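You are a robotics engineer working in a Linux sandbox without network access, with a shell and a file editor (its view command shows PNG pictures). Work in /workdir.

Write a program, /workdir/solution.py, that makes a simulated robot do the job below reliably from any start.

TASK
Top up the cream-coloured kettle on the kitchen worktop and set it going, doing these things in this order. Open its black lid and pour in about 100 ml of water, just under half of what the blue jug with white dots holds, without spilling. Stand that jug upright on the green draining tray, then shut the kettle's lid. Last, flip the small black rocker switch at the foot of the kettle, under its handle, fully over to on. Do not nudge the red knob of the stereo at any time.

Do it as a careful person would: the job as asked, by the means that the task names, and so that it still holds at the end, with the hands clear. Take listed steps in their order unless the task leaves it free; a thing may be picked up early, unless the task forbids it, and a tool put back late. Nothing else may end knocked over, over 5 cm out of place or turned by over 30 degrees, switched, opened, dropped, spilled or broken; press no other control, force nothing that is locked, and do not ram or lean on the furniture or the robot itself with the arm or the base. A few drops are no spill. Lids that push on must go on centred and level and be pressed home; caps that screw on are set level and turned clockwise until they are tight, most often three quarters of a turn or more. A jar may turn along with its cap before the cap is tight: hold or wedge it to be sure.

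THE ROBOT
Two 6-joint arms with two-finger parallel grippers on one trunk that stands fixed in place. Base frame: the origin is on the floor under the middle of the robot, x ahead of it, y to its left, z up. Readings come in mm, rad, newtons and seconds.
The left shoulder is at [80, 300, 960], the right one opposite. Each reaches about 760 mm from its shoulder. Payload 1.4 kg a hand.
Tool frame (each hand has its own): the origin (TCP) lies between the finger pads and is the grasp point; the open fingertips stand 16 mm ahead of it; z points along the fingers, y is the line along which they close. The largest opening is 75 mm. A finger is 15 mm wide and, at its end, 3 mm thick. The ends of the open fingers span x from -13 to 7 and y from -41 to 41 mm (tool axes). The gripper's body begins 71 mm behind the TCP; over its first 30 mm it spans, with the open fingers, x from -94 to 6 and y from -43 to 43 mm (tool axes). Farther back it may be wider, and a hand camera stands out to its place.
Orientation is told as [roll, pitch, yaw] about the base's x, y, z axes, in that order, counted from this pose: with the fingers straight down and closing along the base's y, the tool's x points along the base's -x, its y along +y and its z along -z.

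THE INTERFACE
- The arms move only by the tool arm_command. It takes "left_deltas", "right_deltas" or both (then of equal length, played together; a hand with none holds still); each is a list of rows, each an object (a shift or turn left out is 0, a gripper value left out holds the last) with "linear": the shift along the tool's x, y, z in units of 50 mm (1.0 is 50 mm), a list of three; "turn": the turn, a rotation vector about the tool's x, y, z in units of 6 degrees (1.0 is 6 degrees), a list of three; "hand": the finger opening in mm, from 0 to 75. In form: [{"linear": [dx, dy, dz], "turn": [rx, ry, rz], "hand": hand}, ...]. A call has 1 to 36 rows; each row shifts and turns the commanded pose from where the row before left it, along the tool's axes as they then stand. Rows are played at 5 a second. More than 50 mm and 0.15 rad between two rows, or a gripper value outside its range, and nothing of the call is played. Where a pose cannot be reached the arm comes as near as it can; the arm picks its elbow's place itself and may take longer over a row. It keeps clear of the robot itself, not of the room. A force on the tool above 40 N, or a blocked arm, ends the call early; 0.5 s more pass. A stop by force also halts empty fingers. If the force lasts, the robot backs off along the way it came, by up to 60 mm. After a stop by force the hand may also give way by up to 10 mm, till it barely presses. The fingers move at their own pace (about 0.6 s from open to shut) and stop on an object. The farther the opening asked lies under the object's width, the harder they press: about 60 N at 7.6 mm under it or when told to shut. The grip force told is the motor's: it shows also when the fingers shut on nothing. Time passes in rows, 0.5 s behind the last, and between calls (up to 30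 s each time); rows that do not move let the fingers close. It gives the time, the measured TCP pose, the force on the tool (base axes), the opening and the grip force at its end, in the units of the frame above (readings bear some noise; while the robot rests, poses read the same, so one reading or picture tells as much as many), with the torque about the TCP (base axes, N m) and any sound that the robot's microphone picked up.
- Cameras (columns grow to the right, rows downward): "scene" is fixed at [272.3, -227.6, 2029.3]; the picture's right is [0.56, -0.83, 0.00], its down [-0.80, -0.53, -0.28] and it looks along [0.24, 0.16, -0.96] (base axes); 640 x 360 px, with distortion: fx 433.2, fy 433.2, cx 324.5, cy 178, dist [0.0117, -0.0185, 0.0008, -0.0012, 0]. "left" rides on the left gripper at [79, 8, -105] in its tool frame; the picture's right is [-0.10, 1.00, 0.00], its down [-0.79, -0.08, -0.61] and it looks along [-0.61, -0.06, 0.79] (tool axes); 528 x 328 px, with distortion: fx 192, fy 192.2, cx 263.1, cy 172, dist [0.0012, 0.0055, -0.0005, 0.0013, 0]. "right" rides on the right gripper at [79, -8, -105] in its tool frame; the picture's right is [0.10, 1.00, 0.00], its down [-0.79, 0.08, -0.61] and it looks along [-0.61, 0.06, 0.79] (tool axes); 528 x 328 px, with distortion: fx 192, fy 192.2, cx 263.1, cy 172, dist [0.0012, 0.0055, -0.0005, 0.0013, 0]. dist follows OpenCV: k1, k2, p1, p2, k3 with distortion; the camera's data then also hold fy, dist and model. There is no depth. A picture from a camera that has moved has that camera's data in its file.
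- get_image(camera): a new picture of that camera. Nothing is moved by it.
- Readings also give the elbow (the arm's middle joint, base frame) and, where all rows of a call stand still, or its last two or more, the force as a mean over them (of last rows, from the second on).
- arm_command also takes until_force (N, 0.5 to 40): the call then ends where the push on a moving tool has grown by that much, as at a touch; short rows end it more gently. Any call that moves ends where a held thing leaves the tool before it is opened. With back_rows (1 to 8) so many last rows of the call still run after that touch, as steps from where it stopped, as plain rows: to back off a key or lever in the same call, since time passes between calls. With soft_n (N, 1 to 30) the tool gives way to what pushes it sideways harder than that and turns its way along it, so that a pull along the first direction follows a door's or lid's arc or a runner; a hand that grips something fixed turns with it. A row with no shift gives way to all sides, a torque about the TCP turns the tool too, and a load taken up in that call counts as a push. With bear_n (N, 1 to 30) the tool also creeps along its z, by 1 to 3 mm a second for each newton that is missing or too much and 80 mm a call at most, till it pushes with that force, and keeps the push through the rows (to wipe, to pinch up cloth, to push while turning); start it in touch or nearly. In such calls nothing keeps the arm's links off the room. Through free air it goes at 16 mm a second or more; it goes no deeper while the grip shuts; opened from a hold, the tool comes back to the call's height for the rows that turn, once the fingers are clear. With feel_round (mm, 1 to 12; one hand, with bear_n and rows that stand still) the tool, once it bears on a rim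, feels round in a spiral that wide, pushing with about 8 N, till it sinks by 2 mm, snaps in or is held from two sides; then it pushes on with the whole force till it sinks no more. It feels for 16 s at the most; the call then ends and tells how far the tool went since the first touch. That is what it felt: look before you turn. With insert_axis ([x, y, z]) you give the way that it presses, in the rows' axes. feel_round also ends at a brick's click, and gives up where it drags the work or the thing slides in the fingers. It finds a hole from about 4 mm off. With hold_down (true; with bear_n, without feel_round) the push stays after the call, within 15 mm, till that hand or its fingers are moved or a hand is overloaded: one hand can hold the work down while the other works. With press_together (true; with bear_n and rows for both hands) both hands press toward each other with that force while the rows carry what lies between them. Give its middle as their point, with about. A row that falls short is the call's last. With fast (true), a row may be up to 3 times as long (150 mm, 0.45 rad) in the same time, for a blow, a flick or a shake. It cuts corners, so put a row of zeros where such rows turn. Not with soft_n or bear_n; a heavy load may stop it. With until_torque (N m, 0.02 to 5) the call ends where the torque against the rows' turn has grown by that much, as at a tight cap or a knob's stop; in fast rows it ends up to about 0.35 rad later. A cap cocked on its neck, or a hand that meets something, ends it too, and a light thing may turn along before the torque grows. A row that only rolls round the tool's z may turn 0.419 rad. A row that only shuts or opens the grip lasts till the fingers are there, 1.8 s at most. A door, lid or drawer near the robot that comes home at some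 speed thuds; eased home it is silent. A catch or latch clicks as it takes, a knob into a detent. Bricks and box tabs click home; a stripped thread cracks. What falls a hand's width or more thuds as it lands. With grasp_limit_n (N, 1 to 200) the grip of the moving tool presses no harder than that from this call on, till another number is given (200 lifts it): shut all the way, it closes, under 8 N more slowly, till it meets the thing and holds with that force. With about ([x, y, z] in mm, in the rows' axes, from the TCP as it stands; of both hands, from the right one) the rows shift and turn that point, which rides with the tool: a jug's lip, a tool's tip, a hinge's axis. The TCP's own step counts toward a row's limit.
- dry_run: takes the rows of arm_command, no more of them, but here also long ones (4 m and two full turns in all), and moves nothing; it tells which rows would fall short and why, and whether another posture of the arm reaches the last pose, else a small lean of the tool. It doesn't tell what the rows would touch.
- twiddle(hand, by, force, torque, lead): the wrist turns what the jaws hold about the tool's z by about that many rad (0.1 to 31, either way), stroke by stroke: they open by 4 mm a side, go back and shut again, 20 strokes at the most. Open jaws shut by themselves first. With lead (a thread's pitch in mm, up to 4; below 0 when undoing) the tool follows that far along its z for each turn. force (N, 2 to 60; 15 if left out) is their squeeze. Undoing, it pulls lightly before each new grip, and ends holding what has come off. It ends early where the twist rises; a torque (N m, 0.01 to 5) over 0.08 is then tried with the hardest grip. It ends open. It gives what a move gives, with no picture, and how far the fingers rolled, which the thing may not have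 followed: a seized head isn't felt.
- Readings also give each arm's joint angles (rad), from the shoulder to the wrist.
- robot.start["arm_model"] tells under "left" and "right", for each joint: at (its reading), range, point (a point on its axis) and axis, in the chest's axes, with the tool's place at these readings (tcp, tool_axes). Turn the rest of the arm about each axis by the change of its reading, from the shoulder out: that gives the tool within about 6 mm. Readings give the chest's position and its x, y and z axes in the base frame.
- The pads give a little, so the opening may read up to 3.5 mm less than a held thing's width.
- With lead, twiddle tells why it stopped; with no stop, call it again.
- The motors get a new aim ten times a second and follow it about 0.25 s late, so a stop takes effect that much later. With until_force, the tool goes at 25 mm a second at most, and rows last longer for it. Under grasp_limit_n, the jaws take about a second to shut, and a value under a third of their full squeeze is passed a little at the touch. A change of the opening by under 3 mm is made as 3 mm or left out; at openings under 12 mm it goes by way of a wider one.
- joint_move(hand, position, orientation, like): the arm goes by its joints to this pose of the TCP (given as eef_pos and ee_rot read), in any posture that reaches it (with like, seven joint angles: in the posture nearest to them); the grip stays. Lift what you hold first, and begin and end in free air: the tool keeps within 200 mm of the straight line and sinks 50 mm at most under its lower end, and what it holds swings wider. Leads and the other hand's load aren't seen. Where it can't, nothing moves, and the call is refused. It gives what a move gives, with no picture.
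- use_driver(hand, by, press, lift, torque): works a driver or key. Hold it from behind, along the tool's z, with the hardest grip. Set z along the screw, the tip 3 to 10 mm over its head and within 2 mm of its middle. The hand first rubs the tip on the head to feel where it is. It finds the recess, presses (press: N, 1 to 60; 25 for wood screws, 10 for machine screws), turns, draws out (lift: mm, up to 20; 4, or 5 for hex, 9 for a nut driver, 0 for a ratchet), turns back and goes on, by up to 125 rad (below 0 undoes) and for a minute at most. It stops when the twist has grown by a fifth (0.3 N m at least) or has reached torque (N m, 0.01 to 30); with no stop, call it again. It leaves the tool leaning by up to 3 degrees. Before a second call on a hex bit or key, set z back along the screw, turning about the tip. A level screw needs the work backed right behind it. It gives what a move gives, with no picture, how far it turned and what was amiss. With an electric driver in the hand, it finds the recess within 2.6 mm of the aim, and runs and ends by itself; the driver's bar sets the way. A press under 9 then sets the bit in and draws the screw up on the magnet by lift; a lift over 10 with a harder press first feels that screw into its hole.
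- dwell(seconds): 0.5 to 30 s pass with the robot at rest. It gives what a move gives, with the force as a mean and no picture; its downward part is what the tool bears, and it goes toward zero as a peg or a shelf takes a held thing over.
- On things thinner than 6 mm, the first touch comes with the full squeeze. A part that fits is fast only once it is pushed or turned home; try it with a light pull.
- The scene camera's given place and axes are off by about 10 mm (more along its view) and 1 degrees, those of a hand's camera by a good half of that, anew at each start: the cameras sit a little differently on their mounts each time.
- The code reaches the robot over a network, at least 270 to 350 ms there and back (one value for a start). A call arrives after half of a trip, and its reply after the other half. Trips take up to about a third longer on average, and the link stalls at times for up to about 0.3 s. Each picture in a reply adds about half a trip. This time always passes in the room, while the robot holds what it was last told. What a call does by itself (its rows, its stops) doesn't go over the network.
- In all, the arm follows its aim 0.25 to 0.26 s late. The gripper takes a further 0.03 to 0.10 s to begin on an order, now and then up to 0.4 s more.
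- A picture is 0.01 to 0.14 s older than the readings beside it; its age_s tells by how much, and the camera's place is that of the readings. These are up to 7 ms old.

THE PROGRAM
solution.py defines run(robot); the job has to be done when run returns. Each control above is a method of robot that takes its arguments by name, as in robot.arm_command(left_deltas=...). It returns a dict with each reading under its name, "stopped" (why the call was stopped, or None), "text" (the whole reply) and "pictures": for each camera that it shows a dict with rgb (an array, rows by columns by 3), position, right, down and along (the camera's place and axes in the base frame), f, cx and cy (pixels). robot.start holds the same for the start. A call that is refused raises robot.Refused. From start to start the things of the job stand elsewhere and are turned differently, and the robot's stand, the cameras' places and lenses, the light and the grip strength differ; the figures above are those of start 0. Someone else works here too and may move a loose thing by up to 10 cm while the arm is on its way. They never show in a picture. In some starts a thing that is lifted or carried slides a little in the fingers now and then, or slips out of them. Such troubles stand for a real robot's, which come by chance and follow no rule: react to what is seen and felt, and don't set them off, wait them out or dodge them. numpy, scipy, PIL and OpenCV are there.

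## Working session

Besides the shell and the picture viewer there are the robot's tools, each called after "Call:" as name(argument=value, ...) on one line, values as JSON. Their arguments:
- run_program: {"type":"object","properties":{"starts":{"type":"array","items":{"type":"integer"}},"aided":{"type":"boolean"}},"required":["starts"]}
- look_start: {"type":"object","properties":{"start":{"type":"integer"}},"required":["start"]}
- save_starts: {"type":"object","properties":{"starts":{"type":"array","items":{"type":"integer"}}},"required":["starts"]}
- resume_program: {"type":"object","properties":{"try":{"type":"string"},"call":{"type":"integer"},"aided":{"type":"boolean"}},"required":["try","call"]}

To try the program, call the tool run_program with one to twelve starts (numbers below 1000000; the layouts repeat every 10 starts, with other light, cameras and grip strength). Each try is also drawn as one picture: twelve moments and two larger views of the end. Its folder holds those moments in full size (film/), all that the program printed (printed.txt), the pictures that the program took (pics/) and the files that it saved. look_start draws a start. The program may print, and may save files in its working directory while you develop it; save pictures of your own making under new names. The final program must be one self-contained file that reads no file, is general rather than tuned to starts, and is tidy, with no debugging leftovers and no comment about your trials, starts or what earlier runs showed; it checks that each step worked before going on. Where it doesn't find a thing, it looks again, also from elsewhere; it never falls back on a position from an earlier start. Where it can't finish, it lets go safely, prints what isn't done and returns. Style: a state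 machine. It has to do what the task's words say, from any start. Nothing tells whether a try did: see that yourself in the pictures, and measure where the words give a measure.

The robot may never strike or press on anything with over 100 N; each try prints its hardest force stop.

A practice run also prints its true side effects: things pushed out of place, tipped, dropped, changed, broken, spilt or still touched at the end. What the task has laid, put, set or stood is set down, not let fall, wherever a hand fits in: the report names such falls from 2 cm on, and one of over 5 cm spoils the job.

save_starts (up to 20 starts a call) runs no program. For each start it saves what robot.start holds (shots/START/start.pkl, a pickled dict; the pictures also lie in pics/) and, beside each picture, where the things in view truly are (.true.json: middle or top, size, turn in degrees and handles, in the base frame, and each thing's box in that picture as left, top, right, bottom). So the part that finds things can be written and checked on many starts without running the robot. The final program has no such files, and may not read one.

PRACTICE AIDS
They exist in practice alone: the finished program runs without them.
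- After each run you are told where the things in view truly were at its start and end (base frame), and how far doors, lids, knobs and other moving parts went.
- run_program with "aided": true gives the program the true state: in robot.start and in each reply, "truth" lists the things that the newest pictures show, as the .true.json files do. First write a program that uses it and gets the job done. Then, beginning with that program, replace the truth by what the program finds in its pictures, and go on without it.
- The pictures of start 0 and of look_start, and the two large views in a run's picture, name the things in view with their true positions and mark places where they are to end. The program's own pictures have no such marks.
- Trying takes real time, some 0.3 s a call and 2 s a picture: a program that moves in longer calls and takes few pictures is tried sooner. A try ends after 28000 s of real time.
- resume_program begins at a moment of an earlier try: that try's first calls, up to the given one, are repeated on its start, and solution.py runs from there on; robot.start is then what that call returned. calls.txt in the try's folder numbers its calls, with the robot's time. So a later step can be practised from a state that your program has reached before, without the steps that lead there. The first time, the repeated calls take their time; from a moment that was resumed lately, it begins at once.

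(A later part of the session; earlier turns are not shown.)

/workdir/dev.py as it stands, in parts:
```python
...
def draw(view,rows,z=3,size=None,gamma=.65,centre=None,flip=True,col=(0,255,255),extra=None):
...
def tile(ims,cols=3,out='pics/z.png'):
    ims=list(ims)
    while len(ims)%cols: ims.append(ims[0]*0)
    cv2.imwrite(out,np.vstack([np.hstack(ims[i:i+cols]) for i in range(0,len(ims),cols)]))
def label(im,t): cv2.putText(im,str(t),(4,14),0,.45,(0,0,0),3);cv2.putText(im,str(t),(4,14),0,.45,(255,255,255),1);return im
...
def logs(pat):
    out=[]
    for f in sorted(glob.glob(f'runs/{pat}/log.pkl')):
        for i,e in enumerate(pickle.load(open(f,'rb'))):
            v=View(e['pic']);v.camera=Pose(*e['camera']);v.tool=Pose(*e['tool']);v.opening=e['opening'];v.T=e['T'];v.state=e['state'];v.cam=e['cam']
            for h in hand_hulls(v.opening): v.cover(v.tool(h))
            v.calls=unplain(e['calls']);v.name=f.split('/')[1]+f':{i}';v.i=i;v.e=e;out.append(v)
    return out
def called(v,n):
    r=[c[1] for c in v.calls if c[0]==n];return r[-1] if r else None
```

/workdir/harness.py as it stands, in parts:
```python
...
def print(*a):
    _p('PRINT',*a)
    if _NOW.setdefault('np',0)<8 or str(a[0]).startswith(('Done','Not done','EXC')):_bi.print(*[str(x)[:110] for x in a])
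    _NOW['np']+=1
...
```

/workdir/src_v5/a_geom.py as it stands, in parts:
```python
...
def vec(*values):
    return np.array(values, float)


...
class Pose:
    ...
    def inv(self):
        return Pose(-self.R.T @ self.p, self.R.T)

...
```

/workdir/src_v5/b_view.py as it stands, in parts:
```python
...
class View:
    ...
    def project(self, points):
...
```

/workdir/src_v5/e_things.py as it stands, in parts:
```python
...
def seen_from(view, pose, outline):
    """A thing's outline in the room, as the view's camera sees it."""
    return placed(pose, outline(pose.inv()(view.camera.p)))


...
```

Call:
run_program(starts=[40,42,43,44,45,49,57,58], aided=false)

```text
start 40: the program ran to its end; ended at 413 s after 186 calls; force stops 0; side effects: none; picture: runs/031_start40/film.png
truly, at the start (base frame, mm): kettle lid middle [611.0, 117.0, 1045.0], turned to -0.0 degrees (shut 0.0, open 82.0); coffee bean jug middle [676.0, -60.0, 875.0], turned 180.0 degrees; kettle middle [610.0, 89.0, 944.0], turned -90.0 degrees; draining tray middle [685.0, -338.0, 842.0], turned -58.0 degrees; kettle switch middle [513.0, 65.0, 868.0], turned to -0.0 degrees (shut 0.0, open 14.0); stereo power knob middle [727.0, 255.0, 1020.0], turned to 0.0 degrees (shut 0.0, open 70.0); honey jar middle [560.0, 380.0, 883.0], turned -120.0 degrees; honey jar lid middle [560.0, 380.0, 936.0], turned -120.0 degrees; far kitchen drawer middle [657.0, -360.0, 725.0], slid to 0.0 (shut 0.0, open 343.0); low crate middle [585.0, 470.0, 915.0], turned -90.0 degrees; kettle base middle [610.0, 120.0, 841.0], turned -90.0 degrees; cream tub middle [610.0, 540.0, 897.0], turned -140.0 degrees; cream tub cap middle [610.0, 540.0, 957.0], turned -140.0 degrees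; near kitchen drawer middle [657.0, 480.0, 725.0], slid to 0.0 (shut 0.0, open 343.0); near cassette flap middle [731.0, 225.0, 911.0], turned to -0.0 degrees (shut 0.0, open 38.0)
truly, at the end (base frame, mm): kettle lid middle [614.0, 116.0, 1045.0], turned to -0.0 degrees (shut 0.0, open 82.0); coffee bean jug middle [674.0, -347.0, 879.0], turned -179.0 degrees; kettle middle [614.0, 88.0, 944.0], turned -91.0 degrees; draining tray middle [685.0, -338.0, 842.0], turned -58.0 degrees; kettle switch middle [518.0, 65.0, 859.0], turned to 14.0 degrees (shut 0.0, open 14.0); stereo power knob middle [727.0, 255.0, 1020.0], turned to 0.0 degrees (shut 0.0, open 70.0); honey jar lid middle [560.0, 380.0, 936.0], turned -120.0 degrees; honey jar middle [560.0, 380.0, 883.0], turned -120.0 degrees; low crate middle [585.0, 470.0, 915.0], turned -90.0 degrees; cream tub cap middle [610.0, 540.0, 957.0], turned -140.0 degrees; cream tub middle [610.0, 540.0, 897.0], turned -140.0 degrees; kettle base middle [610.0, 120.0, 841.0], turned -90.0 degrees; stereo volume knob middle [727.0, 160.0, 1020.0], turned to 0.0 degrees (shut 0.0, open 240.0); near cassette flap middle [731.0, 225.0, 911.0], turned to -0.0 degrees (shut 0.0, open 38.0)
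truly, parts that move: kettle lid turns from 0 (shut) to 82 (open) degrees: -0 at the start, -0 to 82 on the way, -0 at the end; kettle switch turns from 0 (shut) to 14 (open) degrees: -0 at the start, -0 to 14 on the way, 14 at the end; stereo power knob turns from 0 (shut) to 70 (open) degrees: 0 at the start, 0 to 0 on the way, 0 at the end; far kitchen drawer slides from 0 (shut) to 343 (open) mm: 0 at the start, 0 to 0 on the way, 0 at the end; near kitchen drawer slides from 0 (shut) to 343 (open) mm: 0 at the start, 0 to 0 on the way, 0 at the end; near cassette flap turns from 0 (shut) to 38 (open) degrees: -0 at the start, -0 to -0 on the way, -0 at the end; stereo volume knob turns from 0 (shut) to 240 (open) degrees: 0 at the start, 0 to 0 on the way, 0 at the end; stereo tuning knob turns from 0 (shut) to 270 (open) degrees: 0 at the start, 0 to 0 on the way, 0 at the end
Done, with about 98 ml poured.

start 42: the program ran to its end; ended at 391 s after 180 calls; force stops 0; side effects: none; picture: runs/031_start42/film.png
truly, at the start (base frame, mm): kettle lid middle [611.0, 217.0, 1045.0], turned to -0.0 degrees (shut 0.0, open 82.0); coffee bean jug middle [676.0, 40.0, 875.0], turned 180.0 degrees; kettle middle [610.0, 189.0, 944.0], turned -90.0 degrees; draining tray middle [622.0, -278.0, 842.0], turned -22.0 degrees; kettle switch middle [513.0, 165.0, 868.0], turned to -0.0 degrees (shut 0.0, open 14.0); stereo power knob middle [727.0, 355.0, 1020.0], turned to 0.0 degrees (shut 0.0, open 70.0); kettle base middle [610.0, 220.0, 841.0], turned -90.0 degrees; honey jar middle [560.0, 480.0, 883.0], turned -120.0 degrees; honey jar lid middle [560.0, 480.0, 936.0], turned -120.0 degrees; far kitchen drawer middle [657.0,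 -260.0, 725.0], slid to 0.0 (shut 0.0, open 343.0); low crate middle [585.0, 570.0, 915.0], turned -90.0 degrees; middle kitchen drawer middle [657.0, 160.0, 725.0], slid to 0.0 (shut 0.0, open 343.0); near cassette flap middle [731.0, 325.0, 911.0], turned to -0.0 degrees (shut 0.0, open 38.0); far cassette flap middle [731.0, 195.0, 911.0], turned to -0.0 degrees (shut 0.0, open 38.0); stereo volume knob middle [727.0, 260.0, 1020.0], turned to 0.0 degrees (shut 0.0, open 240.0); stereo tuning knob middle [727.0, 165.0, 1020.0], turned to 0.0 degrees (shut 0.0, open 270.0)
truly, at the end (base frame, mm): kettle lid middle [612.0, 216.0, 1045.0], turned to -0.0 degrees (shut 0.0, open 82.0); coffee bean jug middle [605.0, -286.0, 879.0], turned 179.0 degrees; kettle middle [611.0, 188.0, 944.0], turned -90.0 degrees; draining tray middle [622.0, -278.0, 842.0], turned -22.0 degrees; kettle switch middle [516.0, 165.0, 859.0], turned to 14.0 degrees (shut 0.0, open 14.0); stereo power knob middle [727.0, 355.0, 1020.0], turned to 0.0 degrees (shut 0.0, open 70.0); honey jar lid middle [560.0, 480.0, 936.0], turned -120.0 degrees; honey jar middle [560.0, 480.0, 883.0], turned -120.0 degrees; kettle base middle [610.0, 220.0, 841.0], turned -90.0 degrees; low crate middle [585.0, 570.0, 915.0], turned -90.0 degrees; stereo volume knob middle [727.0, 260.0, 1020.0], turned to 0.0 degrees (shut 0.0, open 240.0); cream tub cap middle [610.0, 640.0, 957.0], turned -140.0 degrees; near cassette flap middle [731.0, 325.0, 911.0], turned to -0.0 degrees (shut 0.0, open 38.0); stereo tuning knob middle [727.0, 165.0, 1020.0], turned to 0.0 degrees (shut 0.0, open 270.0); cream tub middle [610.0, 640.0, 897.0], turned -140.0 degrees
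truly, parts that move: kettle lid turns from 0 (shut) to 82 (open) degrees: -0 at the start, -0 to 82 on the way, -0 at the end; kettle switch turns from 0 (shut) to 14 (open) degrees: -0 at the start, -0 to 14 on the way, 14 at the end; stereo power knob turns from 0 (shut) to 70 (open) degrees: 0 at the start, 0 to 0 on the way, 0 at the end; far kitchen drawer slides from 0 (shut) to 343 (open) mm: 0 at the start, 0 to 0 on the way, 0 at the end; middle kitchen drawer slides from 0 (shut) to 343 (open) mm: 0 at the start, 0 to 0 on the way, 0 at the end; near cassette flap turns from 0 (shut) to 38 (open) degrees: -0 at the start, -0 to -0 on the way, -0 at the end; far cassette flap turns from 0 (shut) to 38 (open) degrees: -0 at the start, -0 to -0 on the way, -0 at the end; stereo volume knob turns from 0 (shut) to 240 (open) degrees: 0 at the start, 0 to 0 on the way, 0 at the end
Done, with about 96 ml poured.

start 43: the program ran to its end; ended at 403 s after 182 calls; force stops 0; side effects: none; picture: runs/031_start43/film.png
truly, at the start (base frame, mm): kettle lid middle [611.0, 67.0, 1045.0], turned to -0.0 degrees (shut 0.0, open 82.0); coffee bean jug middle [676.0, -110.0, 875.0], turned 180.0 degrees; kettle middle [610.0, 39.0, 944.0], turned -90.0 degrees; draining tray middle [633.0, -375.0, 842.0], turned -93.0 degrees; kettle switch middle [513.0, 15.0, 868.0], turned to -0.0 degrees (shut 0.0, open 14.0); stereo power knob middle [727.0, 205.0, 1020.0], turned to 0.0 degrees (shut 0.0, open 70.0); honey jar middle [560.0, 330.0, 883.0], turned -120.0 degrees; honey jar lid middle [560.0, 330.0, 936.0], turned -120.0 degrees; low crate middle [585.0, 420.0, 915.0], turned -90.0 degrees; far kitchen drawer middle [657.0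, -410.0, 725.0], slid to 0.0 (shut 0.0, open 343.0); cream tub middle [610.0, 490.0, 897.0], turned -140.0 degrees; cream tub cap middle [610.0, 490.0, 957.0], turned -140.0 degrees; kettle base middle [610.0, 70.0, 841.0], turned -90.0 degrees; near kitchen drawer middle [657.0, 430.0, 725.0], slid to 0.0 (shut 0.0, open 343.0); middle kitchen drawer middle [657.0, 10.0, 725.0], slid to 0.0 (shut 0.0, open 343.0); near cassette flap middle [731.0, 175.0, 911.0], turned to -0.0 degrees (shut 0.0, open 38.0)
truly, at the end (base frame, mm): kettle lid middle [612.0, 66.0, 1045.0], turned to -0.0 degrees (shut 0.0, open 82.0); coffee bean jug middle [633.0, -376.0, 879.0], turned 179.0 degrees; kettle middle [611.0, 38.0, 944.0], turned -90.0 degrees; draining tray middle [633.0, -375.0, 842.0], turned -93.0 degrees; kettle switch middle [515.0, 15.0, 859.0], turned to 14.0 degrees (shut 0.0, open 14.0); stereo power knob middle [727.0, 205.0, 1020.0], turned to 0.0 degrees (shut 0.0, open 70.0); honey jar lid middle [560.0, 330.0, 936.0], turned -120.0 degrees; honey jar middle [560.0, 330.0, 883.0], turned -120.0 degrees; low crate middle [585.0, 420.0, 915.0], turned -90.0 degrees; cream tub cap middle [610.0, 490.0, 957.0], turned -140.0 degrees; cream tub middle [610.0, 490.0, 897.0], turned -140.0 degrees; kettle base middle [610.0, 70.0, 841.0], turned -90.0 degrees
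truly, parts that move: kettle lid turns from 0 (shut) to 82 (open) degrees: -0 at the start, -0 to 82 on the way, -0 at the end; kettle switch turns from 0 (shut) to 14 (open) degrees: -0 at the start, -0 to 14 on the way, 14 at the end; stereo power knob turns from 0 (shut) to 70 (open) degrees: 0 at the start, 0 to 0 on the way, 0 at the end; far kitchen drawer slides from 0 (shut) to 343 (open) mm: 0 at the start, 0 to 0 on the way, 0 at the end; near kitchen drawer slides from 0 (shut) to 343 (open) mm: 0 at the start, 0 to 0 on the way, 0 at the end; middle kitchen drawer slides from 0 (shut) to 343 (open) mm: 0 at the start, 0 to 0 on the way, 0 at the end; near cassette flap turns from 0 (shut) to 38 (open) degrees: -0 at the start, -0 to -0 on the way, -0 at the end; stereo volume knob turns from 0 (shut) to 240 (open) degrees: 0 at the start, 0 to 0 on the way, 0 at the end
Done, with about 104 ml poured.

start 44: the program ran to its end; ended at 395 s after 181 calls; force stops 0; side effects: none; picture: runs/031_start44/film.png
truly, at the start (base frame, mm): kettle lid middle [611.0, 167.0, 1045.0], turned to -0.0 degrees (shut 0.0, open 82.0); coffee bean jug middle [676.0, -10.0, 875.0], turned 180.0 degrees; kettle middle [610.0, 139.0, 944.0], turned -90.0 degrees; draining tray middle [641.0, -310.0, 842.0], turned 142.0 degrees; kettle switch middle [513.0, 115.0, 868.0], turned to -0.0 degrees (shut 0.0, open 14.0); stereo power knob middle [727.0, 305.0, 1020.0], turned to 0.0 degrees (shut 0.0, open 70.0); honey jar middle [560.0, 430.0, 883.0], turned -120.0 degrees; honey jar lid middle [560.0, 430.0, 936.0], turned -120.0 degrees; far kitchen drawer middle [657.0, -310.0, 725.0], slid to 0.0 (shut 0.0, open 343.0); kettle base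 middle [610.0, 170.0, 841.0], turned -90.0 degrees; low crate middle [585.0, 520.0, 915.0], turned -90.0 degrees; cream tub middle [610.0, 590.0, 897.0], turned -140.0 degrees; cream tub cap middle [610.0, 590.0, 957.0], turned -140.0 degrees; near cassette flap middle [731.0, 275.0, 911.0], turned to -0.0 degrees (shut 0.0, open 38.0); middle kitchen drawer middle [657.0, 110.0, 725.0], slid to 0.0 (shut 0.0, open 343.0); near kitchen drawer middle [657.0, 530.0, 725.0], slid to 0.0 (shut 0.0, open 343.0)
truly, at the end (base frame, mm): kettle lid middle [613.0, 167.0, 1045.0], turned to -0.0 degrees (shut 0.0, open 82.0); coffee bean jug middle [620.0, -325.0, 879.0], turned -179.0 degrees; kettle middle [612.0, 139.0, 944.0], turned -91.0 degrees; draining tray middle [641.0, -310.0, 842.0], turned 142.0 degrees; kettle switch middle [516.0, 117.0, 859.0], turned to 14.0 degrees (shut 0.0, open 14.0); stereo power knob middle [727.0, 305.0, 1020.0], turned to 0.0 degrees (shut 0.0, open 70.0); honey jar lid middle [560.0, 430.0, 936.0], turned -120.0 degrees; honey jar middle [560.0, 430.0, 883.0], turned -120.0 degrees; low crate middle [585.0, 520.0, 915.0], turned -90.0 degrees; cream tub cap middle [610.0, 590.0, 957.0], turned -140.0 degrees; kettle base middle [610.0, 170.0, 841.0], turned -90.0 degrees; cream tub middle [610.0, 590.0, 897.0], turned -140.0 degrees; stereo volume knob middle [727.0, 210.0, 1020.0], turned to 0.0 degrees (shut 0.0, open 240.0); near cassette flap middle [731.0, 275.0, 911.0], turned to -0.0 degrees (shut 0.0, open 38.0)
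truly, parts that move: kettle lid turns from 0 (shut) to 82 (open) degrees: -0 at the start, -0 to 82 on the way, -0 at the end; kettle switch turns from 0 (shut) to 14 (open) degrees: -0 at the start, -0 to 14 on the way, 14 at the end; stereo power knob turns from 0 (shut) to 70 (open) degrees: 0 at the start, 0 to 0 on the way, 0 at the end; far kitchen drawer slides from 0 (shut) to 343 (open) mm: 0 at the start, 0 to 0 on the way, 0 at the end; near cassette flap turns from 0 (shut) to 38 (open) degrees: -0 at the start, -0 to -0 on the way, -0 at the end; middle kitchen drawer slides from 0 (shut) to 343 (open) mm: 0 at the start, 0 to 0 on the way, 0 at the end; near kitchen drawer slides from 0 (shut) to 343 (open) mm: 0 at the start, 0 to 0 on the way, 0 at the end; stereo volume knob turns from 0 (shut) to 240 (open) degrees: 0 at the start, 0 to 0 on the way, 0 at the end
Done, with about 96 ml poured.

start 45: the program ran to its end; ended at 401 s after 182 calls; force stops 0; side effects: none; picture: runs/031_start45/film.png
truly, at the start (base frame, mm): kettle lid middle [611.0, 167.0, 1045.0], turned to -0.0 degrees (shut 0.0, open 82.0); coffee bean jug middle [676.0, -10.0, 875.0], turned 180.0 degrees; kettle middle [610.0, 139.0, 944.0], turned -90.0 degrees; draining tray middle [694.0, -218.0, 842.0], turned 86.0 degrees; kettle switch middle [513.0, 115.0, 868.0], turned to -0.0 degrees (shut 0.0, open 14.0); stereo power knob middle [727.0, 305.0, 1020.0], turned to 0.0 degrees (shut 0.0, open 70.0); honey jar middle [560.0, 430.0, 883.0], turned -120.0 degrees; honey jar lid middle [560.0, 430.0, 936.0], turned -120.0 degrees; far kitchen drawer middle [657.0, -310.0, 725.0], slid to 0.0 (shut 0.0, open 343.0); kettle base middle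 [610.0, 170.0, 841.0], turned -90.0 degrees; low crate middle [585.0, 520.0, 915.0], turned -90.0 degrees; cream tub middle [610.0, 590.0, 897.0], turned -140.0 degrees; cream tub cap middle [610.0, 590.0, 957.0], turned -140.0 degrees; near cassette flap middle [731.0, 275.0, 911.0], turned to -0.0 degrees (shut 0.0, open 38.0); middle kitchen drawer middle [657.0, 110.0, 725.0], slid to 0.0 (shut 0.0, open 343.0); near kitchen drawer middle [657.0, 530.0, 725.0], slid to 0.0 (shut 0.0, open 343.0)
truly, at the end (base frame, mm): kettle lid middle [612.0, 166.0, 1045.0], turned to -0.0 degrees (shut 0.0, open 82.0); coffee bean jug middle [682.0, -223.0, 879.0], turned 178.0 degrees; kettle middle [611.0, 138.0, 944.0], turned -90.0 degrees; draining tray middle [694.0, -218.0, 842.0], turned 86.0 degrees; kettle switch middle [516.0, 115.0, 859.0], turned to 14.0 degrees (shut 0.0, open 14.0); stereo power knob middle [727.0, 305.0, 1020.0], turned to 0.0 degrees (shut 0.0, open 70.0); honey jar lid middle [560.0, 430.0, 936.0], turned -120.0 degrees; honey jar middle [560.0, 430.0, 883.0], turned -120.0 degrees; low crate middle [585.0, 520.0, 915.0], turned -90.0 degrees; cream tub cap middle [610.0, 590.0, 957.0], turned -140.0 degrees; kettle base middle [610.0, 170.0, 841.0], turned -90.0 degrees; cream tub middle [610.0, 590.0, 897.0], turned -140.0 degrees; stereo volume knob middle [727.0, 210.0, 1020.0], turned to 0.0 degrees (shut 0.0, open 240.0); near cassette flap middle [731.0, 275.0, 911.0], turned to -0.0 degrees (shut 0.0, open 38.0)
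truly, parts that move: kettle lid turns from 0 (shut) to 82 (open) degrees: -0 at the start, -0 to 82 on the way, -0 at the end; kettle switch turns from 0 (shut) to 14 (open) degrees: -0 at the start, -0 to 14 on the way, 14 at the end; stereo power knob turns from 0 (shut) to 70 (open) degrees: 0 at the start, 0 to 0 on the way, 0 at the end; far kitchen drawer slides from 0 (shut) to 343 (open) mm: 0 at the start, 0 to 0 on the way, 0 at the end; near cassette flap turns from 0 (shut) to 38 (open) degrees: -0 at the start, -0 to -0 on the way, -0 at the end; middle kitchen drawer slides from 0 (shut) to 343 (open) mm: 0 at the start, 0 to 0 on the way, 0 at the end; near kitchen drawer slides from 0 (shut) to 343 (open) mm: 0 at the start, 0 to 0 on the way, 0 at the end; stereo volume knob turns from 0 (shut) to 240 (open) degrees: 0 at the start, 0 to 0 on the way, 0 at the end
Done, with about 103 ml poured.

start 49: the program ran to its end; ended at 387 s after 176 calls; force stops 0; side effects: none; picture: runs/031_start49/film.png
truly, at the start (base frame, mm): kettle lid middle [611.0, 167.0, 1045.0], turned to -0.0 degrees (shut 0.0, open 82.0); coffee bean jug middle [676.0, -10.0, 875.0], turned 180.0 degrees; kettle middle [610.0, 139.0, 944.0], turned -90.0 degrees; draining tray middle [680.0, -297.0, 842.0], turned -37.0 degrees; kettle switch middle [513.0, 115.0, 868.0], turned to -0.0 degrees (shut 0.0, open 14.0); stereo power knob middle [727.0, 305.0, 1020.0], turned to 0.0 degrees (shut 0.0, open 70.0); honey jar middle [560.0, 430.0, 883.0], turned -120.0 degrees; honey jar lid middle [560.0, 430.0, 936.0], turned -120.0 degrees; far kitchen drawer middle [657.0, -310.0, 725.0], slid to 0.0 (shut 0.0, open 343.0); kettle base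 middle [610.0, 170.0, 841.0], turned -90.0 degrees; low crate middle [585.0, 520.0, 915.0], turned -90.0 degrees; cream tub middle [610.0, 590.0, 897.0], turned -140.0 degrees; near cassette flap middle [731.0, 275.0, 911.0], turned to -0.0 degrees (shut 0.0, open 38.0); cream tub cap middle [610.0, 590.0, 957.0], turned -140.0 degrees; middle kitchen drawer middle [657.0, 110.0, 725.0], slid to 0.0 (shut 0.0, open 343.0)
truly, at the end (base frame, mm): kettle lid middle [612.0, 167.0, 1045.0], turned to -0.0 degrees (shut 0.0, open 82.0); coffee bean jug middle [655.0, -308.0, 879.0], turned -178.0 degrees; kettle middle [611.0, 139.0, 944.0], turned -91.0 degrees; draining tray middle [680.0, -297.0, 842.0], turned -37.0 degrees; kettle switch middle [515.0, 117.0, 859.0], turned to 14.0 degrees (shut 0.0, open 14.0); stereo power knob middle [727.0, 305.0, 1020.0], turned to 0.0 degrees (shut 0.0, open 70.0); honey jar lid middle [560.0, 430.0, 936.0], turned -120.0 degrees; honey jar middle [560.0, 430.0, 883.0], turned -120.0 degrees; low crate middle [585.0, 520.0, 915.0], turned -90.0 degrees; cream tub cap middle [610.0, 590.0, 957.0], turned -140.0 degrees; kettle base middle [610.0, 170.0, 841.0], turned -90.0 degrees; cream tub middle [610.0, 590.0, 897.0], turned -140.0 degrees; stereo volume knob middle [727.0, 210.0, 1020.0], turned to 0.0 degrees (shut 0.0, open 240.0); near cassette flap middle [731.0, 275.0, 911.0], turned to -0.0 degrees (shut 0.0, open 38.0)
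truly, parts that move: kettle lid turns from 0 (shut) to 82 (open) degrees: -0 at the start, -0 to 82 on the way, -0 at the end; kettle switch turns from 0 (shut) to 14 (open) degrees: -0 at the start, -0 to 14 on the way, 14 at the end; stereo power knob turns from 0 (shut) to 70 (open) degrees: 0 at the start, 0 to 0 on the way, 0 at the end; far kitchen drawer slides from 0 (shut) to 343 (open) mm: 0 at the start, 0 to 0 on the way, 0 at the end; near cassette flap turns from 0 (shut) to 38 (open) degrees: -0 at the start, -0 to -0 on the way, -0 at the end; middle kitchen drawer slides from 0 (shut) to 343 (open) mm: 0 at the start, 0 to 0 on the way, 0 at the end; stereo volume knob turns from 0 (shut) to 240 (open) degrees: 0 at the start, 0 to 0 on the way, 0 at the end; stereo tuning knob turns from 0 (shut) to 270 (open) degrees: 0 at the start, 0 to 0 on the way, 0 at the end
Done, with about 98 ml poured.

start 57: the program ran to its end; ended at 598 s after 277 calls; force stops 0; side effects: none; picture: runs/031_start57/film.png
truly, at the start (base frame, mm): kettle lid middle [661.0, 117.0, 1045.0], turned to -0.0 degrees (shut 0.0, open 82.0); coffee bean jug middle [726.0, -60.0, 875.0], turned 180.0 degrees; kettle middle [660.0, 89.0, 944.0], turned -90.0 degrees; draining tray middle [694.0, -266.0, 842.0], turned -83.0 degrees; kettle switch middle [563.0, 65.0, 868.0], turned to -0.0 degrees (shut 0.0, open 14.0); stereo power knob middle [777.0, 255.0, 1020.0], turned to 0.0 degrees (shut 0.0, open 70.0); honey jar middle [610.0, 380.0, 883.0], turned -120.0 degrees; honey jar lid middle [610.0, 380.0, 936.0], turned -120.0 degrees; low crate middle [635.0, 470.0, 915.0], turned -90.0 degrees; kettle base middle [660.0, 120.0, 841.0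], turned -90.0 degrees; far kitchen drawer middle [707.0, -360.0, 725.0], slid to 0.0 (shut 0.0, open 343.0); cream tub middle [660.0, 540.0, 897.0], turned -140.0 degrees; cream tub cap middle [660.0, 540.0, 957.0], turned -140.0 degrees; near cassette flap middle [781.0, 225.0, 911.0], turned to -0.0 degrees (shut 0.0, open 38.0); near kitchen drawer middle [707.0, 480.0, 725.0], slid to 0.0 (shut 0.0, open 343.0); middle kitchen drawer middle [707.0, 60.0, 725.0], slid to 0.0 (shut 0.0, open 343.0)
truly, at the end (base frame, mm): kettle lid middle [661.0, 116.0, 1045.0], turned to -0.0 degrees (shut 0.0, open 82.0); coffee bean jug middle [682.0, -271.0, 879.0], turned 179.0 degrees; kettle middle [661.0, 88.0, 944.0], turned -89.0 degrees; draining tray middle [694.0, -266.0, 842.0], turned -82.0 degrees; kettle switch middle [566.0, 63.0, 859.0], turned to 14.0 degrees (shut 0.0, open 14.0); stereo power knob middle [777.0, 255.0, 1020.0], turned to 0.0 degrees (shut 0.0, open 70.0); honey jar lid middle [610.0, 380.0, 936.0], turned -120.0 degrees; honey jar middle [610.0, 380.0, 883.0], turned -120.0 degrees; low crate middle [635.0, 470.0, 915.0], turned -90.0 degrees; cream tub cap middle [660.0, 540.0, 957.0], turned -140.0 degrees; cream tub middle [660.0, 540.0, 897.0], turned -140.0 degrees; kettle base middle [660.0, 120.0, 841.0], turned -90.0 degrees
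truly, parts that move: kettle lid turns from 0 (shut) to 82 (open) degrees: -0 at the start, -0 to 82 on the way, -0 at the end; kettle switch turns from 0 (shut) to 14 (open) degrees: -0 at the start, -0 to 14 on the way, 14 at the end; stereo power knob turns from 0 (shut) to 70 (open) degrees: 0 at the start, 0 to 0 on the way, 0 at the end; far kitchen drawer slides from 0 (shut) to 343 (open) mm: 0 at the start, 0 to 0 on the way, 0 at the end; near cassette flap turns from 0 (shut) to 38 (open) degrees: -0 at the start, -0 to -0 on the way, -0 at the end; near kitchen drawer slides from 0 (shut) to 343 (open) mm: 0 at the start, 0 to 0 on the way, 0 at the end; middle kitchen drawer slides from 0 (shut) to 343 (open) mm: 0 at the start, 0 to 0 on the way, 0 at the end; stereo volume knob turns from 0 (shut) to 240 (open) degrees: 0 at the start, 0 to 0 on the way, 0 at the end
In pour: the left arm was stopped: stopped in row 4 (left hand): the held thing left the tool; the commanded p
While clearing out: the jug has left the fingers.
In fetch_jug: the jug is not where it was.
Done, with about 96 ml poured.

start 58: the program ran to its end; ended at 473 s after 215 calls; force stops 0; side effects: none; picture: runs/031_start58/film.png
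truly, at the start (base frame, mm): kettle lid middle [611.0, 217.0, 1045.0], turned to -0.0 degrees (shut 0.0, open 82.0); coffee bean jug middle [676.0, 40.0, 875.0], turned 180.0 degrees; kettle middle [610.0, 189.0, 944.0], turned -90.0 degrees; draining tray middle [656.0, -185.0, 842.0], turned -97.0 degrees; kettle switch middle [513.0, 165.0, 868.0], turned to -0.0 degrees (shut 0.0, open 14.0); stereo power knob middle [727.0, 355.0, 1020.0], turned to 0.0 degrees (shut 0.0, open 70.0); kettle base middle [610.0, 220.0, 841.0], turned -90.0 degrees; honey jar middle [560.0, 480.0, 883.0], turned -120.0 degrees; honey jar lid middle [560.0, 480.0, 936.0], turned -120.0 degrees; far kitchen drawer middle [657.0, -260.0, 725.0], slid to 0.0 (shut 0.0, open 343.0); low crate middle [585.0, 570.0, 915.0], turned -90.0 degrees; near cassette flap middle [731.0, 325.0, 911.0], turned to -0.0 degrees (shut 0.0, open 38.0); middle kitchen drawer middle [657.0, 160.0, 725.0], slid to 0.0 (shut 0.0, open 343.0); far cassette flap middle [731.0, 195.0, 911.0], turned to -0.0 degrees (shut 0.0, open 38.0); stereo volume knob middle [727.0, 260.0, 1020.0], turned to 0.0 degrees (shut 0.0, open 240.0); stereo tuning knob middle [727.0, 165.0, 1020.0], turned to 0.0 degrees (shut 0.0, open 270.0)
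truly, at the end (base frame, mm): kettle lid middle [611.0, 218.0, 1045.0], turned to -0.0 degrees (shut 0.0, open 82.0); coffee bean jug middle [643.0, -189.0, 879.0], turned -179.0 degrees; kettle middle [610.0, 190.0, 944.0], turned -91.0 degrees; draining tray middle [656.0, -185.0, 842.0], turned -97.0 degrees; kettle switch middle [514.0, 168.0, 859.0], turned to 14.0 degrees (shut 0.0, open 14.0); stereo power knob middle [727.0, 355.0, 1020.0], turned to 0.0 degrees (shut 0.0, open 70.0); honey jar lid middle [560.0, 480.0, 936.0], turned -120.0 degrees; honey jar middle [560.0, 480.0, 883.0], turned -120.0 degrees; kettle base middle [610.0, 220.0, 841.0], turned -90.0 degrees; low crate middle [585.0, 570.0, 915.0], turned -90.0 degrees; stereo volume knob middle [727.0, 260.0, 1020.0], turned to 0.0 degrees (shut 0.0, open 240.0); cream tub cap middle [610.0, 640.0, 957.0], turned -140.0 degrees; near cassette flap middle [731.0, 325.0, 911.0], turned to -0.0 degrees (shut 0.0, open 38.0); stereo tuning knob middle [727.0, 165.0, 1020.0], turned to 0.0 degrees (shut 0.0, open 270.0)
truly, parts that move: kettle lid turns from 0 (shut) to 82 (open) degrees: -0 at the start, -0 to 82 on the way, -0 at the end; kettle switch turns from 0 (shut) to 14 (open) degrees: -0 at the start, -0 to 14 on the way, 14 at the end; stereo power knob turns from 0 (shut) to 70 (open) degrees: 0 at the start, 0 to 0 on the way, 0 at the end; far kitchen drawer slides from 0 (shut) to 343 (open) mm: 0 at the start, 0 to 0 on the way, 0 at the end; near cassette flap turns from 0 (shut) to 38 (open) degrees: -0 at the start, -0 to -0 on the way, -0 at the end; middle kitchen drawer slides from 0 (shut) to 343 (open) mm: 0 at the start, 0 to 0 on the way, 0 at the end; far cassette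 flap turns from 0 (shut) to 38 (open) degrees: -0 at the start, -0 to -0 on the way, -0 at the end; stereo volume knob turns from 0 (shut) to 240 (open) degrees: 0 at the start, 0 to 0 on the way, 0 at the end
In free_handle: the jug's handle is not free.
Done, with about 98 ml poured.
```

```bash
cd /workdir; ./sm.sh 031 | tail -22; awk '/== pour/{c++} c==1' runs/031_start57/log.txt | cut -c1-200 | head -90
```

```text
 pour#68 j0.86 j0.71 g9.8 h1/None/0.77 h2/None/0.72 h38/None/0.86 h74/None/0.84 h74/None/0.80 h1/None/0.75 j0.77 
 gauge#106 j0.67 a0.67 w25.90/0.43 j0.74 a0.74 w26.78/0.47 ML (161.34, 63.59) 
 stand_jug#115 j0.85 g10.6 h2/None/0.85 h1/None/0.85 h0/None/0.91 j0.84 j0.94 shut_lid#144 A85.00/0.74) g23.0 A-2.00/0.55) switch_on#161 A-2.00/0.90) g0.0 A14.00/0.72) calls 176 t 386.5 cpu 32.676078205
-- runs/031_start57

 find_kettle#2 open_lid#4 A-2.00/0.59) g23.2 A83.00/0.72) find_jug#20 j0.63 approach_jug#22 j0.78 free_handle#24 j0.70 g12.3 j0.77 fetch_jug#38 k0.57 j0.81 g10.9 h1/None/0.82 h0/None/0.87 j0.79 
 gauge#60 j0.84 a0.86 w55.75/0.28 j0.71 a0.72 w56.01/0.28 ML (161.34, 161.34) 
 pour#70 j0.84 j0.68 g10.1 h5/None/0.72 TEXT 84 ['stopped in row 4 (left hand): the held thing left the tool; the commanded pose i TROUBLE the left arm was stopped: stopped in row 4 (left hand): the held thing left the tool; the commanded pose is now the measured one 
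 find_kettle#87 open_lid#89 A83.00/0.73) find_jug#93 j0.60 approach_jug#95 j0.78 fetch_jug#97 j0.85 g11.2 h20/None/0.50 j0.80 TROUBLE the jug is not where it was 
 find_kettle#118 open_lid#120 A82.00/0.70) find_jug#123 j0.63 approach_jug#125 j0.78 fetch_jug#127 j0.83 g10.9 h1/None/0.80 h1/None/0.84 j0.82 
 gauge#150 j0.83 a0.83 w56.02/0.27 j0.73 a0.71 w56.20/0.28 ML (161.34, 161.34) 
 pour#161 j0.81 j0.71 g10.1 h2/None/0.68 h1/None/0.70 h38/None/0.81 h73/None/0.78 h73/None/0.81 h4/None/0.59 j0.77 
 gauge#202 j0.67 a0.66 w26.31/0.45 j0.74 a0.74 w27.24/0.50 ML (161.34, 65.26) 
 stand_jug#212 j0.81 g10.4 h0/None/0.81 h0/None/0.78 h1/None/0.89 j0.83 j0.89 shut_lid#243 A83.00/0.72) g23.0 A-2.00/0.60) switch_on#261 A-1.00/0.91) g0.0 A13.00/0.79) calls 277 t 598.0 cpu 51.200734998
-- runs/031_start58

 find_kettle#2 open_lid#4 A-2.00/0.55) g22.5 A83.00/0.77) find_jug#23 j0.49 approach_jug#25 j0.75 free_handle#27 j0.54 g12.9 j0.72 TROUBLE the jug's handle is not free 
 find_kettle#42 open_lid#44 A86.00/0.80) find_jug#47 j0.76 approach_jug#49 j0.79 free_handle#51 j0.69 g13.9 j0.73 fetch_jug#65 j0.82 g10.9 h2/None/0.84 h2/None/0.79 j0.81 
 gauge#88 j0.82 a0.88 w57.18/0.25 j0.68 a0.69 w56.50/0.25 ML (164.54, 164.54) 
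 pour#100 j0.79 j0.71 g10.0 h1/None/0.71 h1/None/0.78 h37/None/0.83 h72/None/0.73 h73/None/0.78 h1/None/0.63 j0.64 
 gauge#141 j0.82 a0.82 w27.04/0.39 j0.69 a0.71 w27.99/0.44 ML (164.54, 66.93) 
 stand_jug#151 j0.82 g10.9 h2/None/0.69 h5/None/0.83 h1/None/0.87 j0.77 j0.88 shut_lid#181 A83.00/0.76) g23.2 A-2.00/0.57) switch_on#199 A-1.00/0.91) g0.1 A13.00/0.70) calls 215 t 473.1 cpu 45.196924679
== pour #70 t=157.8
    move l #71 [ 445.8  -57.  1034.8] err [-0.9  2.   2.2] [-0.2 -0.1 -0.2] trim [ 0.  0. -0.] lag 3 F [-0.4, 1.6, 0.3]
  look14 left #72 t=161.9 at [ 445.6  -54.5 1037.4] offs [ 0.6  3.2 -4.1  4.3  1.6 -2.7] open 75.0
   find_jug (P([593.6 -64.3 837.5] yaw -174.1 tilt 0.0), 0.84) 
    move l #74 [475.3 -76.5 904.9] err [2.1 1.2 5.7] [-0.7 -0.1 -0.2] trim [ 0.  0. -0.] lag 6 F [-0.3, 1.1, 1.3]
    move l #75 [475.3 -76.5 904.9] err [ 0.4 -1.1  1. ] [-0.4 -0.3 -0.2] trim [-1.7 -1.  -4.5] lag 6 F [0.6, -0.2, 3.0]
  look15 left #76 t=168.1 at [476.  -77.8 907.2] offs [ 0.7  3.2 -4.1  4.3  1.5 -3. ] open 38.1
   find_kettle (P([655.1 108.1 832.7] yaw -89.4 tilt 0.0), 0.82) 
   find_jug (P([590.3 -70.8 830.8] yaw -175.9 tilt 0.0), 0.68) 
    move l #77 [500.  -77.3 892.4] err [-2.7 -0.8 -1.3] [ 0.4  0.  -0. ] trim [-1.5 -0.9 -4.2] lag 3 F [-4.0, 4.0, 1.5]
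    move l #78 [500.  -77.3 892.4] err [-1.3 -0.1 -1.1] [0.4 0.  0.1] trim [ 0.6 -0.2 -3.1] lag 3 F [-3.7, 3.6, 1.6]
    move l #79 [546.4 -74.  880.8] err [ 0.3 -1.5  3. ] [-0.5 -0.7  0.2] trim [ 0.5 -0.2 -2.5] lag 6 F [-4.4, 4.8, 1.8]
    move l #80 [546.4 -74.  880.8] err [ 1.2 -0.4  1.4] [-0.1 -0.2 -0. ] trim [ 0.2  1.  -4.9] lag 6 F [-1.3, 1.4, 0.0]
   shut 10.1 52.1
    move l #82 [546.4 -74.  915.8] err [ -0.8   3.1 -14.8] [ 1.   0.8 -0.1] trim [ 0.2  0.9 -4.3] lag 43 F [-0.1, -0.4, -5.3]
  look16 left #83 t=182.2 at [546.  -70.7 902.2] offs [ 0.7  3.1 -4.   4.2  1.5 -3.1] open 10.1
   find_held_jug (P([591.5 -66.6 846.4] yaw -175.8 tilt 4.6), 0.72) 
   TEXT 84 ['stopped in row 4 (left hand): the held thing left the tool; the commanded pose is now the measured one']
   TROUBLE the left arm was stopped: stopped in row 4 (left hand): the held thing left the tool; the commanded pose is now the measured one
PRINT In pour: the left arm was stopped: stopped in row 4 (left hand): the held thing left the tool; the commanded pose is now the measured one.
PRINT While clearing out: the jug has left the fingers.
    move l #85 [ 320.  340. 1050.] err [-1.3 -0.6 -4.2] [ 0.2 -0.1 -0. ] trim [0. 0. 0.] lag 5 F [-2.0, -1.2, -2.2]
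    move r #87 [ 330. -370. 1050.] err [ 1.2 -0.7  0.4] [-0.1 -0.1  0. ] trim [0. 0. 0.] lag 2 F [-1.0, 0.9, -2.2]
== find_kettle #87 t=193.4
    move l #88 [ 370.  170. 1070.] err [-3.4  2.4 -2.9] [ 0.2  0.7 -0.3] trim [0. 0. 0.] lag 5 F [-1.9, 1.6, -3.5]
  look17 left #89 t=195.9 at [ 367.5  172.9 1067.5] offs [ 0.5  3.1 -4.   4.2  1.4 -2.8] open 0.0
   find_kettle (P([663.6 117.4 838.4] yaw -89.5 tilt 0.0), 0.97) 
== open_lid #89 t=195.9
    move l #90 [ 478.6  132.4 1073.4] err [-3.1  0.8 -1.3] [0.1 0.2 0. ] trim [0. 0. 0.] lag 4 F [-5.6, 2.1, -4.8]
  look18 left #92 t=201.4 at [ 477.4  132.4 1073.9] offs [ 0.4  3.  -3.9  4.1  1.  -2.8] open 75.0
   find_kettle (P([663.  116.1 836.3] yaw -89.5 tilt 0.0), 0.92) 
   find_angle (83.00, 0.73) 
    move l #93 [ 320.  340. 1050.] err [3.1 1.1 0.9] [ 0.3 -0.4  0.3] trim [0. 0. 0.] lag 3 F [5.2, 0.1, 3.5]
== find_jug #93 t=205.7
    move r #94 [ 400. -180. 1060.] err [-3.6 -2.7  0.4] [-0.5  0.6  0. ] trim [0. 0. 0.] lag 4 F [-3.8, -4.4, -5.5]
  look19 right #95 t=208.7 at [ 395.6 -182.1 1060.8] offs [ 0.   4.4 -5.7  6.  -0.2 -1.3] open 45.9
   find_kettle (P([663.  126.4 844.8] yaw -89.9 tilt 0.0), 0.80) 
   find_jug (P([599.8 -60.1 848.8] yaw -176.6 tilt 0.0), 0.60) 
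== approach_jug #95 t=208.7
    move r #96 [ 399.8 -110.1 1013.8] err [-0.  -0.3  5. ] [ 0.  -0.4 -0. ] trim [0. 0. 0.] lag 5 F [2.5, 0.9, 3.8]
  look20 right #97 t=212.8 at [ 398.8 -110.8 1019.2] offs [-0.   4.4 -5.7  6.  -0.2 -1.4] open 45.9
   find_kettle (P([660.4 131.5 845.7] yaw -89.2 tilt 0.0), 0.76) 
   find_jug (P([605.  -51.7 845.9] yaw -176.5 tilt 0.0), 0.78) 
== fetch_jug #97 t=212.8
    move r #99 [498.7 -58.2 948.2] err [-2.4 -2.6  0.3] [-0.4  0.2  0.1] trim [0. 0. 0.] lag 4 F [-3.6, -3.9, -0.8]
  look21 right #100 t=218.8 at [494.8 -60.4 949.6] offs [ 0.3  4.4 -5.7  6.   0.7 -1.1] open 37.8
   find_kettle (P([664.6 129.7 837.5] yaw -90.4 tilt 0.0), 0.81) 
   find_jug (P([602.6 -54.  839.6] yaw -177.6 tilt 0.0), 0.85) 
    move r #101 [520.3 -57.5 927.5] err [-3.6 -0.5  3.3] [-0.4  0.1 -0.1] trim [0. 0. 0.] lag 5 F [-3.7, -1.0, 0.2]
    move r #102 [520.3 -57.5 927.5] err [-0.3 -0.8 -0.1] [-0.2  0.1 -0.2] trim [ 2.9  0.4 -2.7] lag 4 F [-5.4, -2.0, -0.3]
    move r #103 [558.6 -55.9 898.6] err [-1.1 -0.8  1.3] [ 0.1  0.2 -0.2] trim [ 2.3  0.3 -2.1] lag 5 F [-5.6, -3.0, 0.1]
   shut 11.2 51.7
    move r #105 [558.6 -55.9 933.6] err [ 2.4 -0.8 -3.2] [ 0.1 -0.1 -0.2] trim [ 2.   0.3 -1.9] lag 34 F [-1.0, -0.8, -4.9]
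  look22 right #106 t=231.1 at [561.4 -57.3 929.4] offs [ 0.1  4.6 -6.   6.4  0.2 -1.4] open 11.2
   find_held_jug (P([593.4 -55.  854.8] yaw -178.3 tilt 19.8), 0.50) 
    move r #107 [542.7 -57.5 898.6] err [19.9  4.4 22.4] [ 2.1 -4.9 -0.5] trim [ 1.8  0.2 -1.7] lag 5 F [5.5, 2.5, -0.7]
    move r #108 [558.6 -55.9 900.6] err [ 8.7  2.  20. ] [ 1.3 -3.7 -0.6] trim [ 1.7  0.2 -1.6] lag 11 F [-7.2, -3.4, -0.8]
    move r #109 [558.6 -55.9 888.6] err [12.3  3.9 31.1] [ 1.8 -4.4 -0.6] trim [ 1.5  0.2 -1.4] lag 6 F [-1.8, -0.8, 2.7]
    move r #110 [558.6 -55.9 917.6] err [6.7 2.5 3. ] [ 0.8 -1.7 -0.3] trim [0. 0. 0.] lag 8 F [-0.7, -1.1, -1.4]
    move r #112 [501.4 -57.9 961.9] err [ 4.6  0.4 -1. ] [ 0.1 -0.  -0.1] trim [0. 0. 0.] lag 5 F [5.3, 3.4, 0.0]
    move r #114 [501.2 -58.3 963. ] err [ 4.3  0.5 -2.3] [ 0.2 -0.3 -0.2] trim [0. 0. 0.] lag 5 F [2.5, 0.6, -0.3]
    move r #115 [501.2 -58.3 963. ] err [ 1.  -0.4  2.1] [-0.  -0.3 -0.1] trim [-3.4 -0.4  1.9] lag 4 F [4.2, 2.4, -0.7]
  look23 right #116 t=250.0 at [501.  -58.4 966. ] offs [ 0.2  4.6 -6.   6.3  0.4 -1.2] open 37.0
   find_kettle (P([662.5 131.8 837.3] yaw -79.8 tilt 0.0), 0.71) 
   find_jug (P([609.8 -50.1 838.7] yaw -178.6 tilt 0.0), 0.80) 
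   TROUBLE the jug is not where it was
PRINT In fetch_jug: the jug is not where it was.
    move l #117 [ 320.  340. 1050.] err [-0.9 -0.  -0.6] [-0.1 -0.   0. ] trim [0. 0. 0.] lag 1 F [1.6, 0.2, 1.8]
    move r #118 [ 330. -370. 1050.] err [-5.2  0.7  2.5] [-0.3  0.2  0.2] trim [0. 0. 0.] lag 5 F [0.3, -0.3, -1.2]
== find_kettle #118 t=256.8
    move l #119 [ 370.  170. 1070.] err [-6.8  0.5 -4.9] [-0.   1.  -0.4] trim [0. 0. 0.] lag 9 F [-2.0, 2.0, -3.0]
  look24 left #120 t=259.2 at [ 363.6  170.6 1065.7] offs [ 0.4  2.9 -3.8  4.   1.1 -2.7] open 75.0
   find_kettle (P([661.9 116.1 840.8] yaw -89.5 tilt 0.0), 0.95) 
== open_lid #120 t=259.2
    move l #121 [ 476.9  131.1 1075.8] err [-7.9 -1.  -2.2] [-0.2  0.6  0.1] trim [0. 0. 0.] lag 8 F [-6.8, 2.6, -4.1]
  look25 left #122 t=262.7 at [ 469.6  130.  1073.8] offs [ 0.4  2.9 -3.7  4.   1.  -2.8] open 75.0
   find_kettle (P([663.  116.4 836.5] yaw -89.5 tilt 0.0), 0.91) 
   find_angle (82.00, 0.70) 
    move l #123 [ 320.  340. 1050.] err [-1.9 -1.7  1.1] [-0.1  0.  -0.3] trim [0. 0. 0.] lag 3 F [3.2, -1.4, 0.8]
== find_jug #123 t=266.6
    move r #124 [ 400. -180. 1060.] err [-7.3 -0.8  0.2] [-0.6  1.1  0.1] trim [0. 0. 0.] lag 7 F [-3.4, -3.1, -3.0]
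  look26 right #125 t=269.2 at [ 392.2 -181.6 1060.7] offs [-0.   4.5 -5.8  6.1 -0.  -1.3] open 37.0
   find_kettle (P([662.5 127.  846. ] yaw -89.7 tilt 0.0), 0.81) 
   find_jug (P([611.6 -56.2 847.8] yaw -178.3 tilt 0.0), 0.63) 
== approach_jug #125 t=269.2
    move r #126 [ 411.6 -106.2 1012.8] err [-2.2  0.1  5.3] [-0.1 -0.1  0.2] trim [0. 0. 0.] lag 6 F [0.7, 1.1, 3.7]
  look27 right #127 t=273.1 at [ 408.7 -106.5 1018.5] offs [-0.1  4.5 -5.8  6.2 -0.2 -1.3] open 37.0
   find_kettle (P([661.  130.9 843.6] yaw -89.3 tilt 0.0), 0.75) 
   find_jug (P([611.4 -50.8 844.4] yaw -178.1 tilt 0.0), 0.78) 
== fetch_jug #127 t=273.1
```

View /workdir/runs/031_start57/film.png

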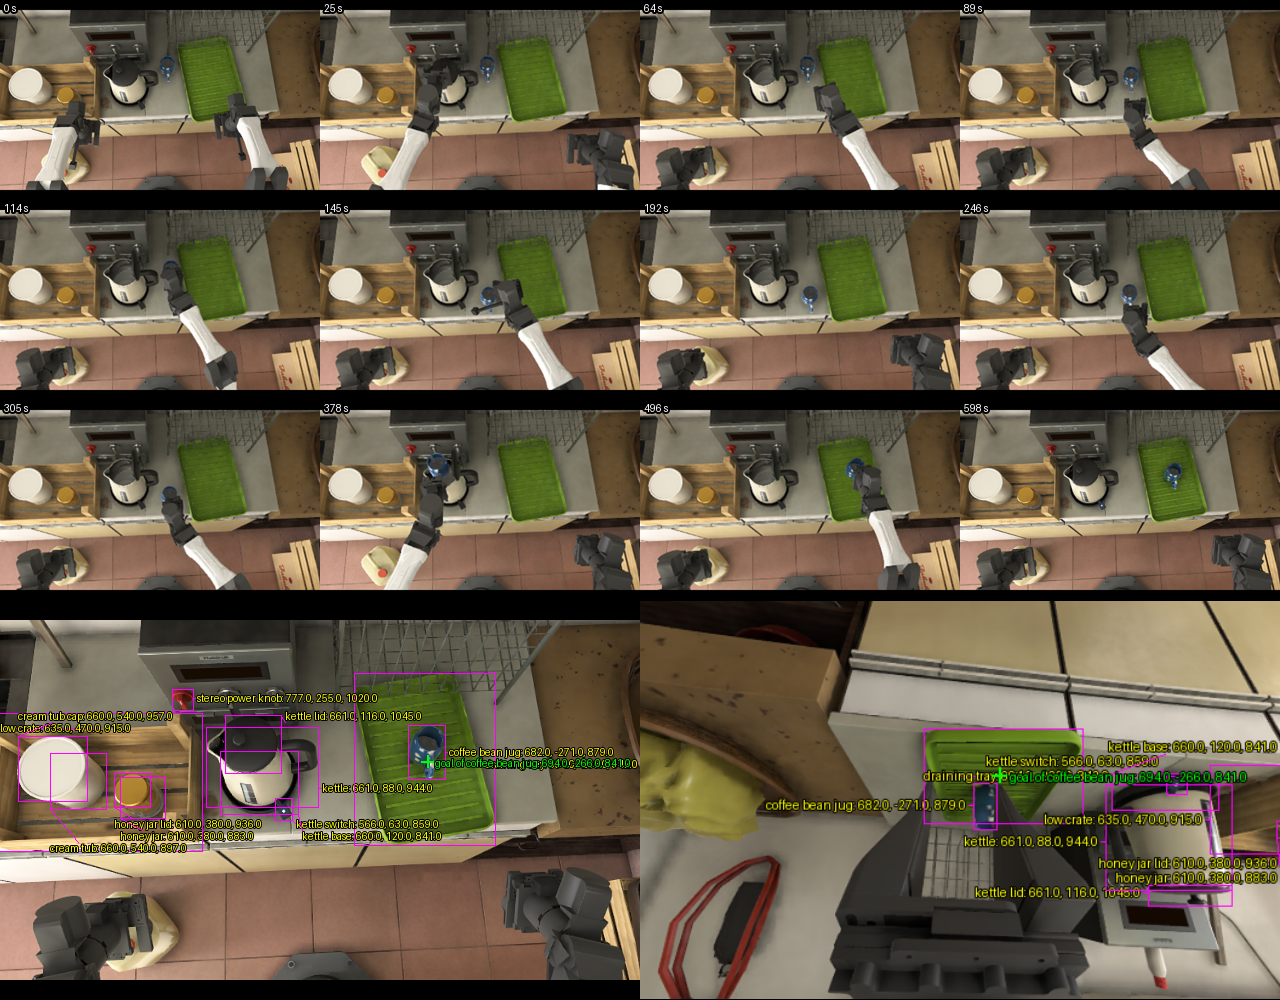

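```bash
cd /workdir && cat > t46.py <<'P'
exec(open('dev.py').read())
ims=[]
vs=[v for v in logs('031_start57') if called(v,'find_held_jug')]
for v in vs[:6]:
    jug=called(v,'find_held_jug')[0]
    rows=seen_from(v,jug,jug_outline)
    ims.append(label(draw(v,rows,z=2.2,size=(190,190),centre=v.project(v.tool(vec(0,0,20))),flip=True),f'{v.name} {v.cam} tilt {jug.tilt:.1f} open {v.opening}'))
    print(v.name,v.cam,(v.tool.inv()@jug).inv().p)
tile(ims)
P
python3 t46.py; grep -h -A1 "shut 1" runs/031_*/log.txt | grep "move" | cut -c1-110 | awk '$2=="l"'
```

```text
031_start57:9 right [47.98 -0.72 63.62]
031_start57:10 right [48.98 -0.84 63.09]
031_start57:16 left [49.93  0.07 51.98]
031_start57:22 right [55.42  1.11 59.35]
031_start57:29 right [48.49  0.03 66.33]
031_start57:30 right [48.75 -0.93 66.6 ]
    move l #82 [509.   22.  917.8] err [-0.8  0.4 -9.4] [ 0.5  0.5 -0. ] trim [ 1.7 -1.  -1.2] lag 37 F [1.1, 
    move l #80 [ 507.7 -133.4  913.4] err [  0.7   1.6 -15.3] [ 1.   0.7 -0.2] trim [ 1.9  0.5 -4.1] lag 42 F 
    move l #83 [509.2 -23.4 920.7] err [  1.4  -0.9 -10. ] [0.5 0.5 0. ] trim [ 2.2 -0.6 -1.1] lag 37 F [3.3, 
    move l #83 [503.2  -4.9 914.8] err [-1.1  0.2 -8.4] [ 0.5  0.5 -0.1] trim [ 1.1 -0.4 -1.4] lag 36 F [0.4, 
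    move l #82 [546.4 -74.  915.8] err [ -0.8   3.1 -14.8] [ 1.   0.8 -0.1] trim [ 0.2  0.9 -4.3] lag 43 F [-0
    move l #173 [548.4 -72.  918.2] err [ -1.1   0.9 -15.1] [ 1.1  0.9 -0. ] trim [ 6.7  3.4 -3.9] lag 45 F [-
    move l #113 [520.3  63.2 919.2] err [ 1.8 -0.2 -8.3] [ 0.1  0.5 -0.4] trim [ 7.  -0.6 -1.8] lag 40 F [-0.4
```

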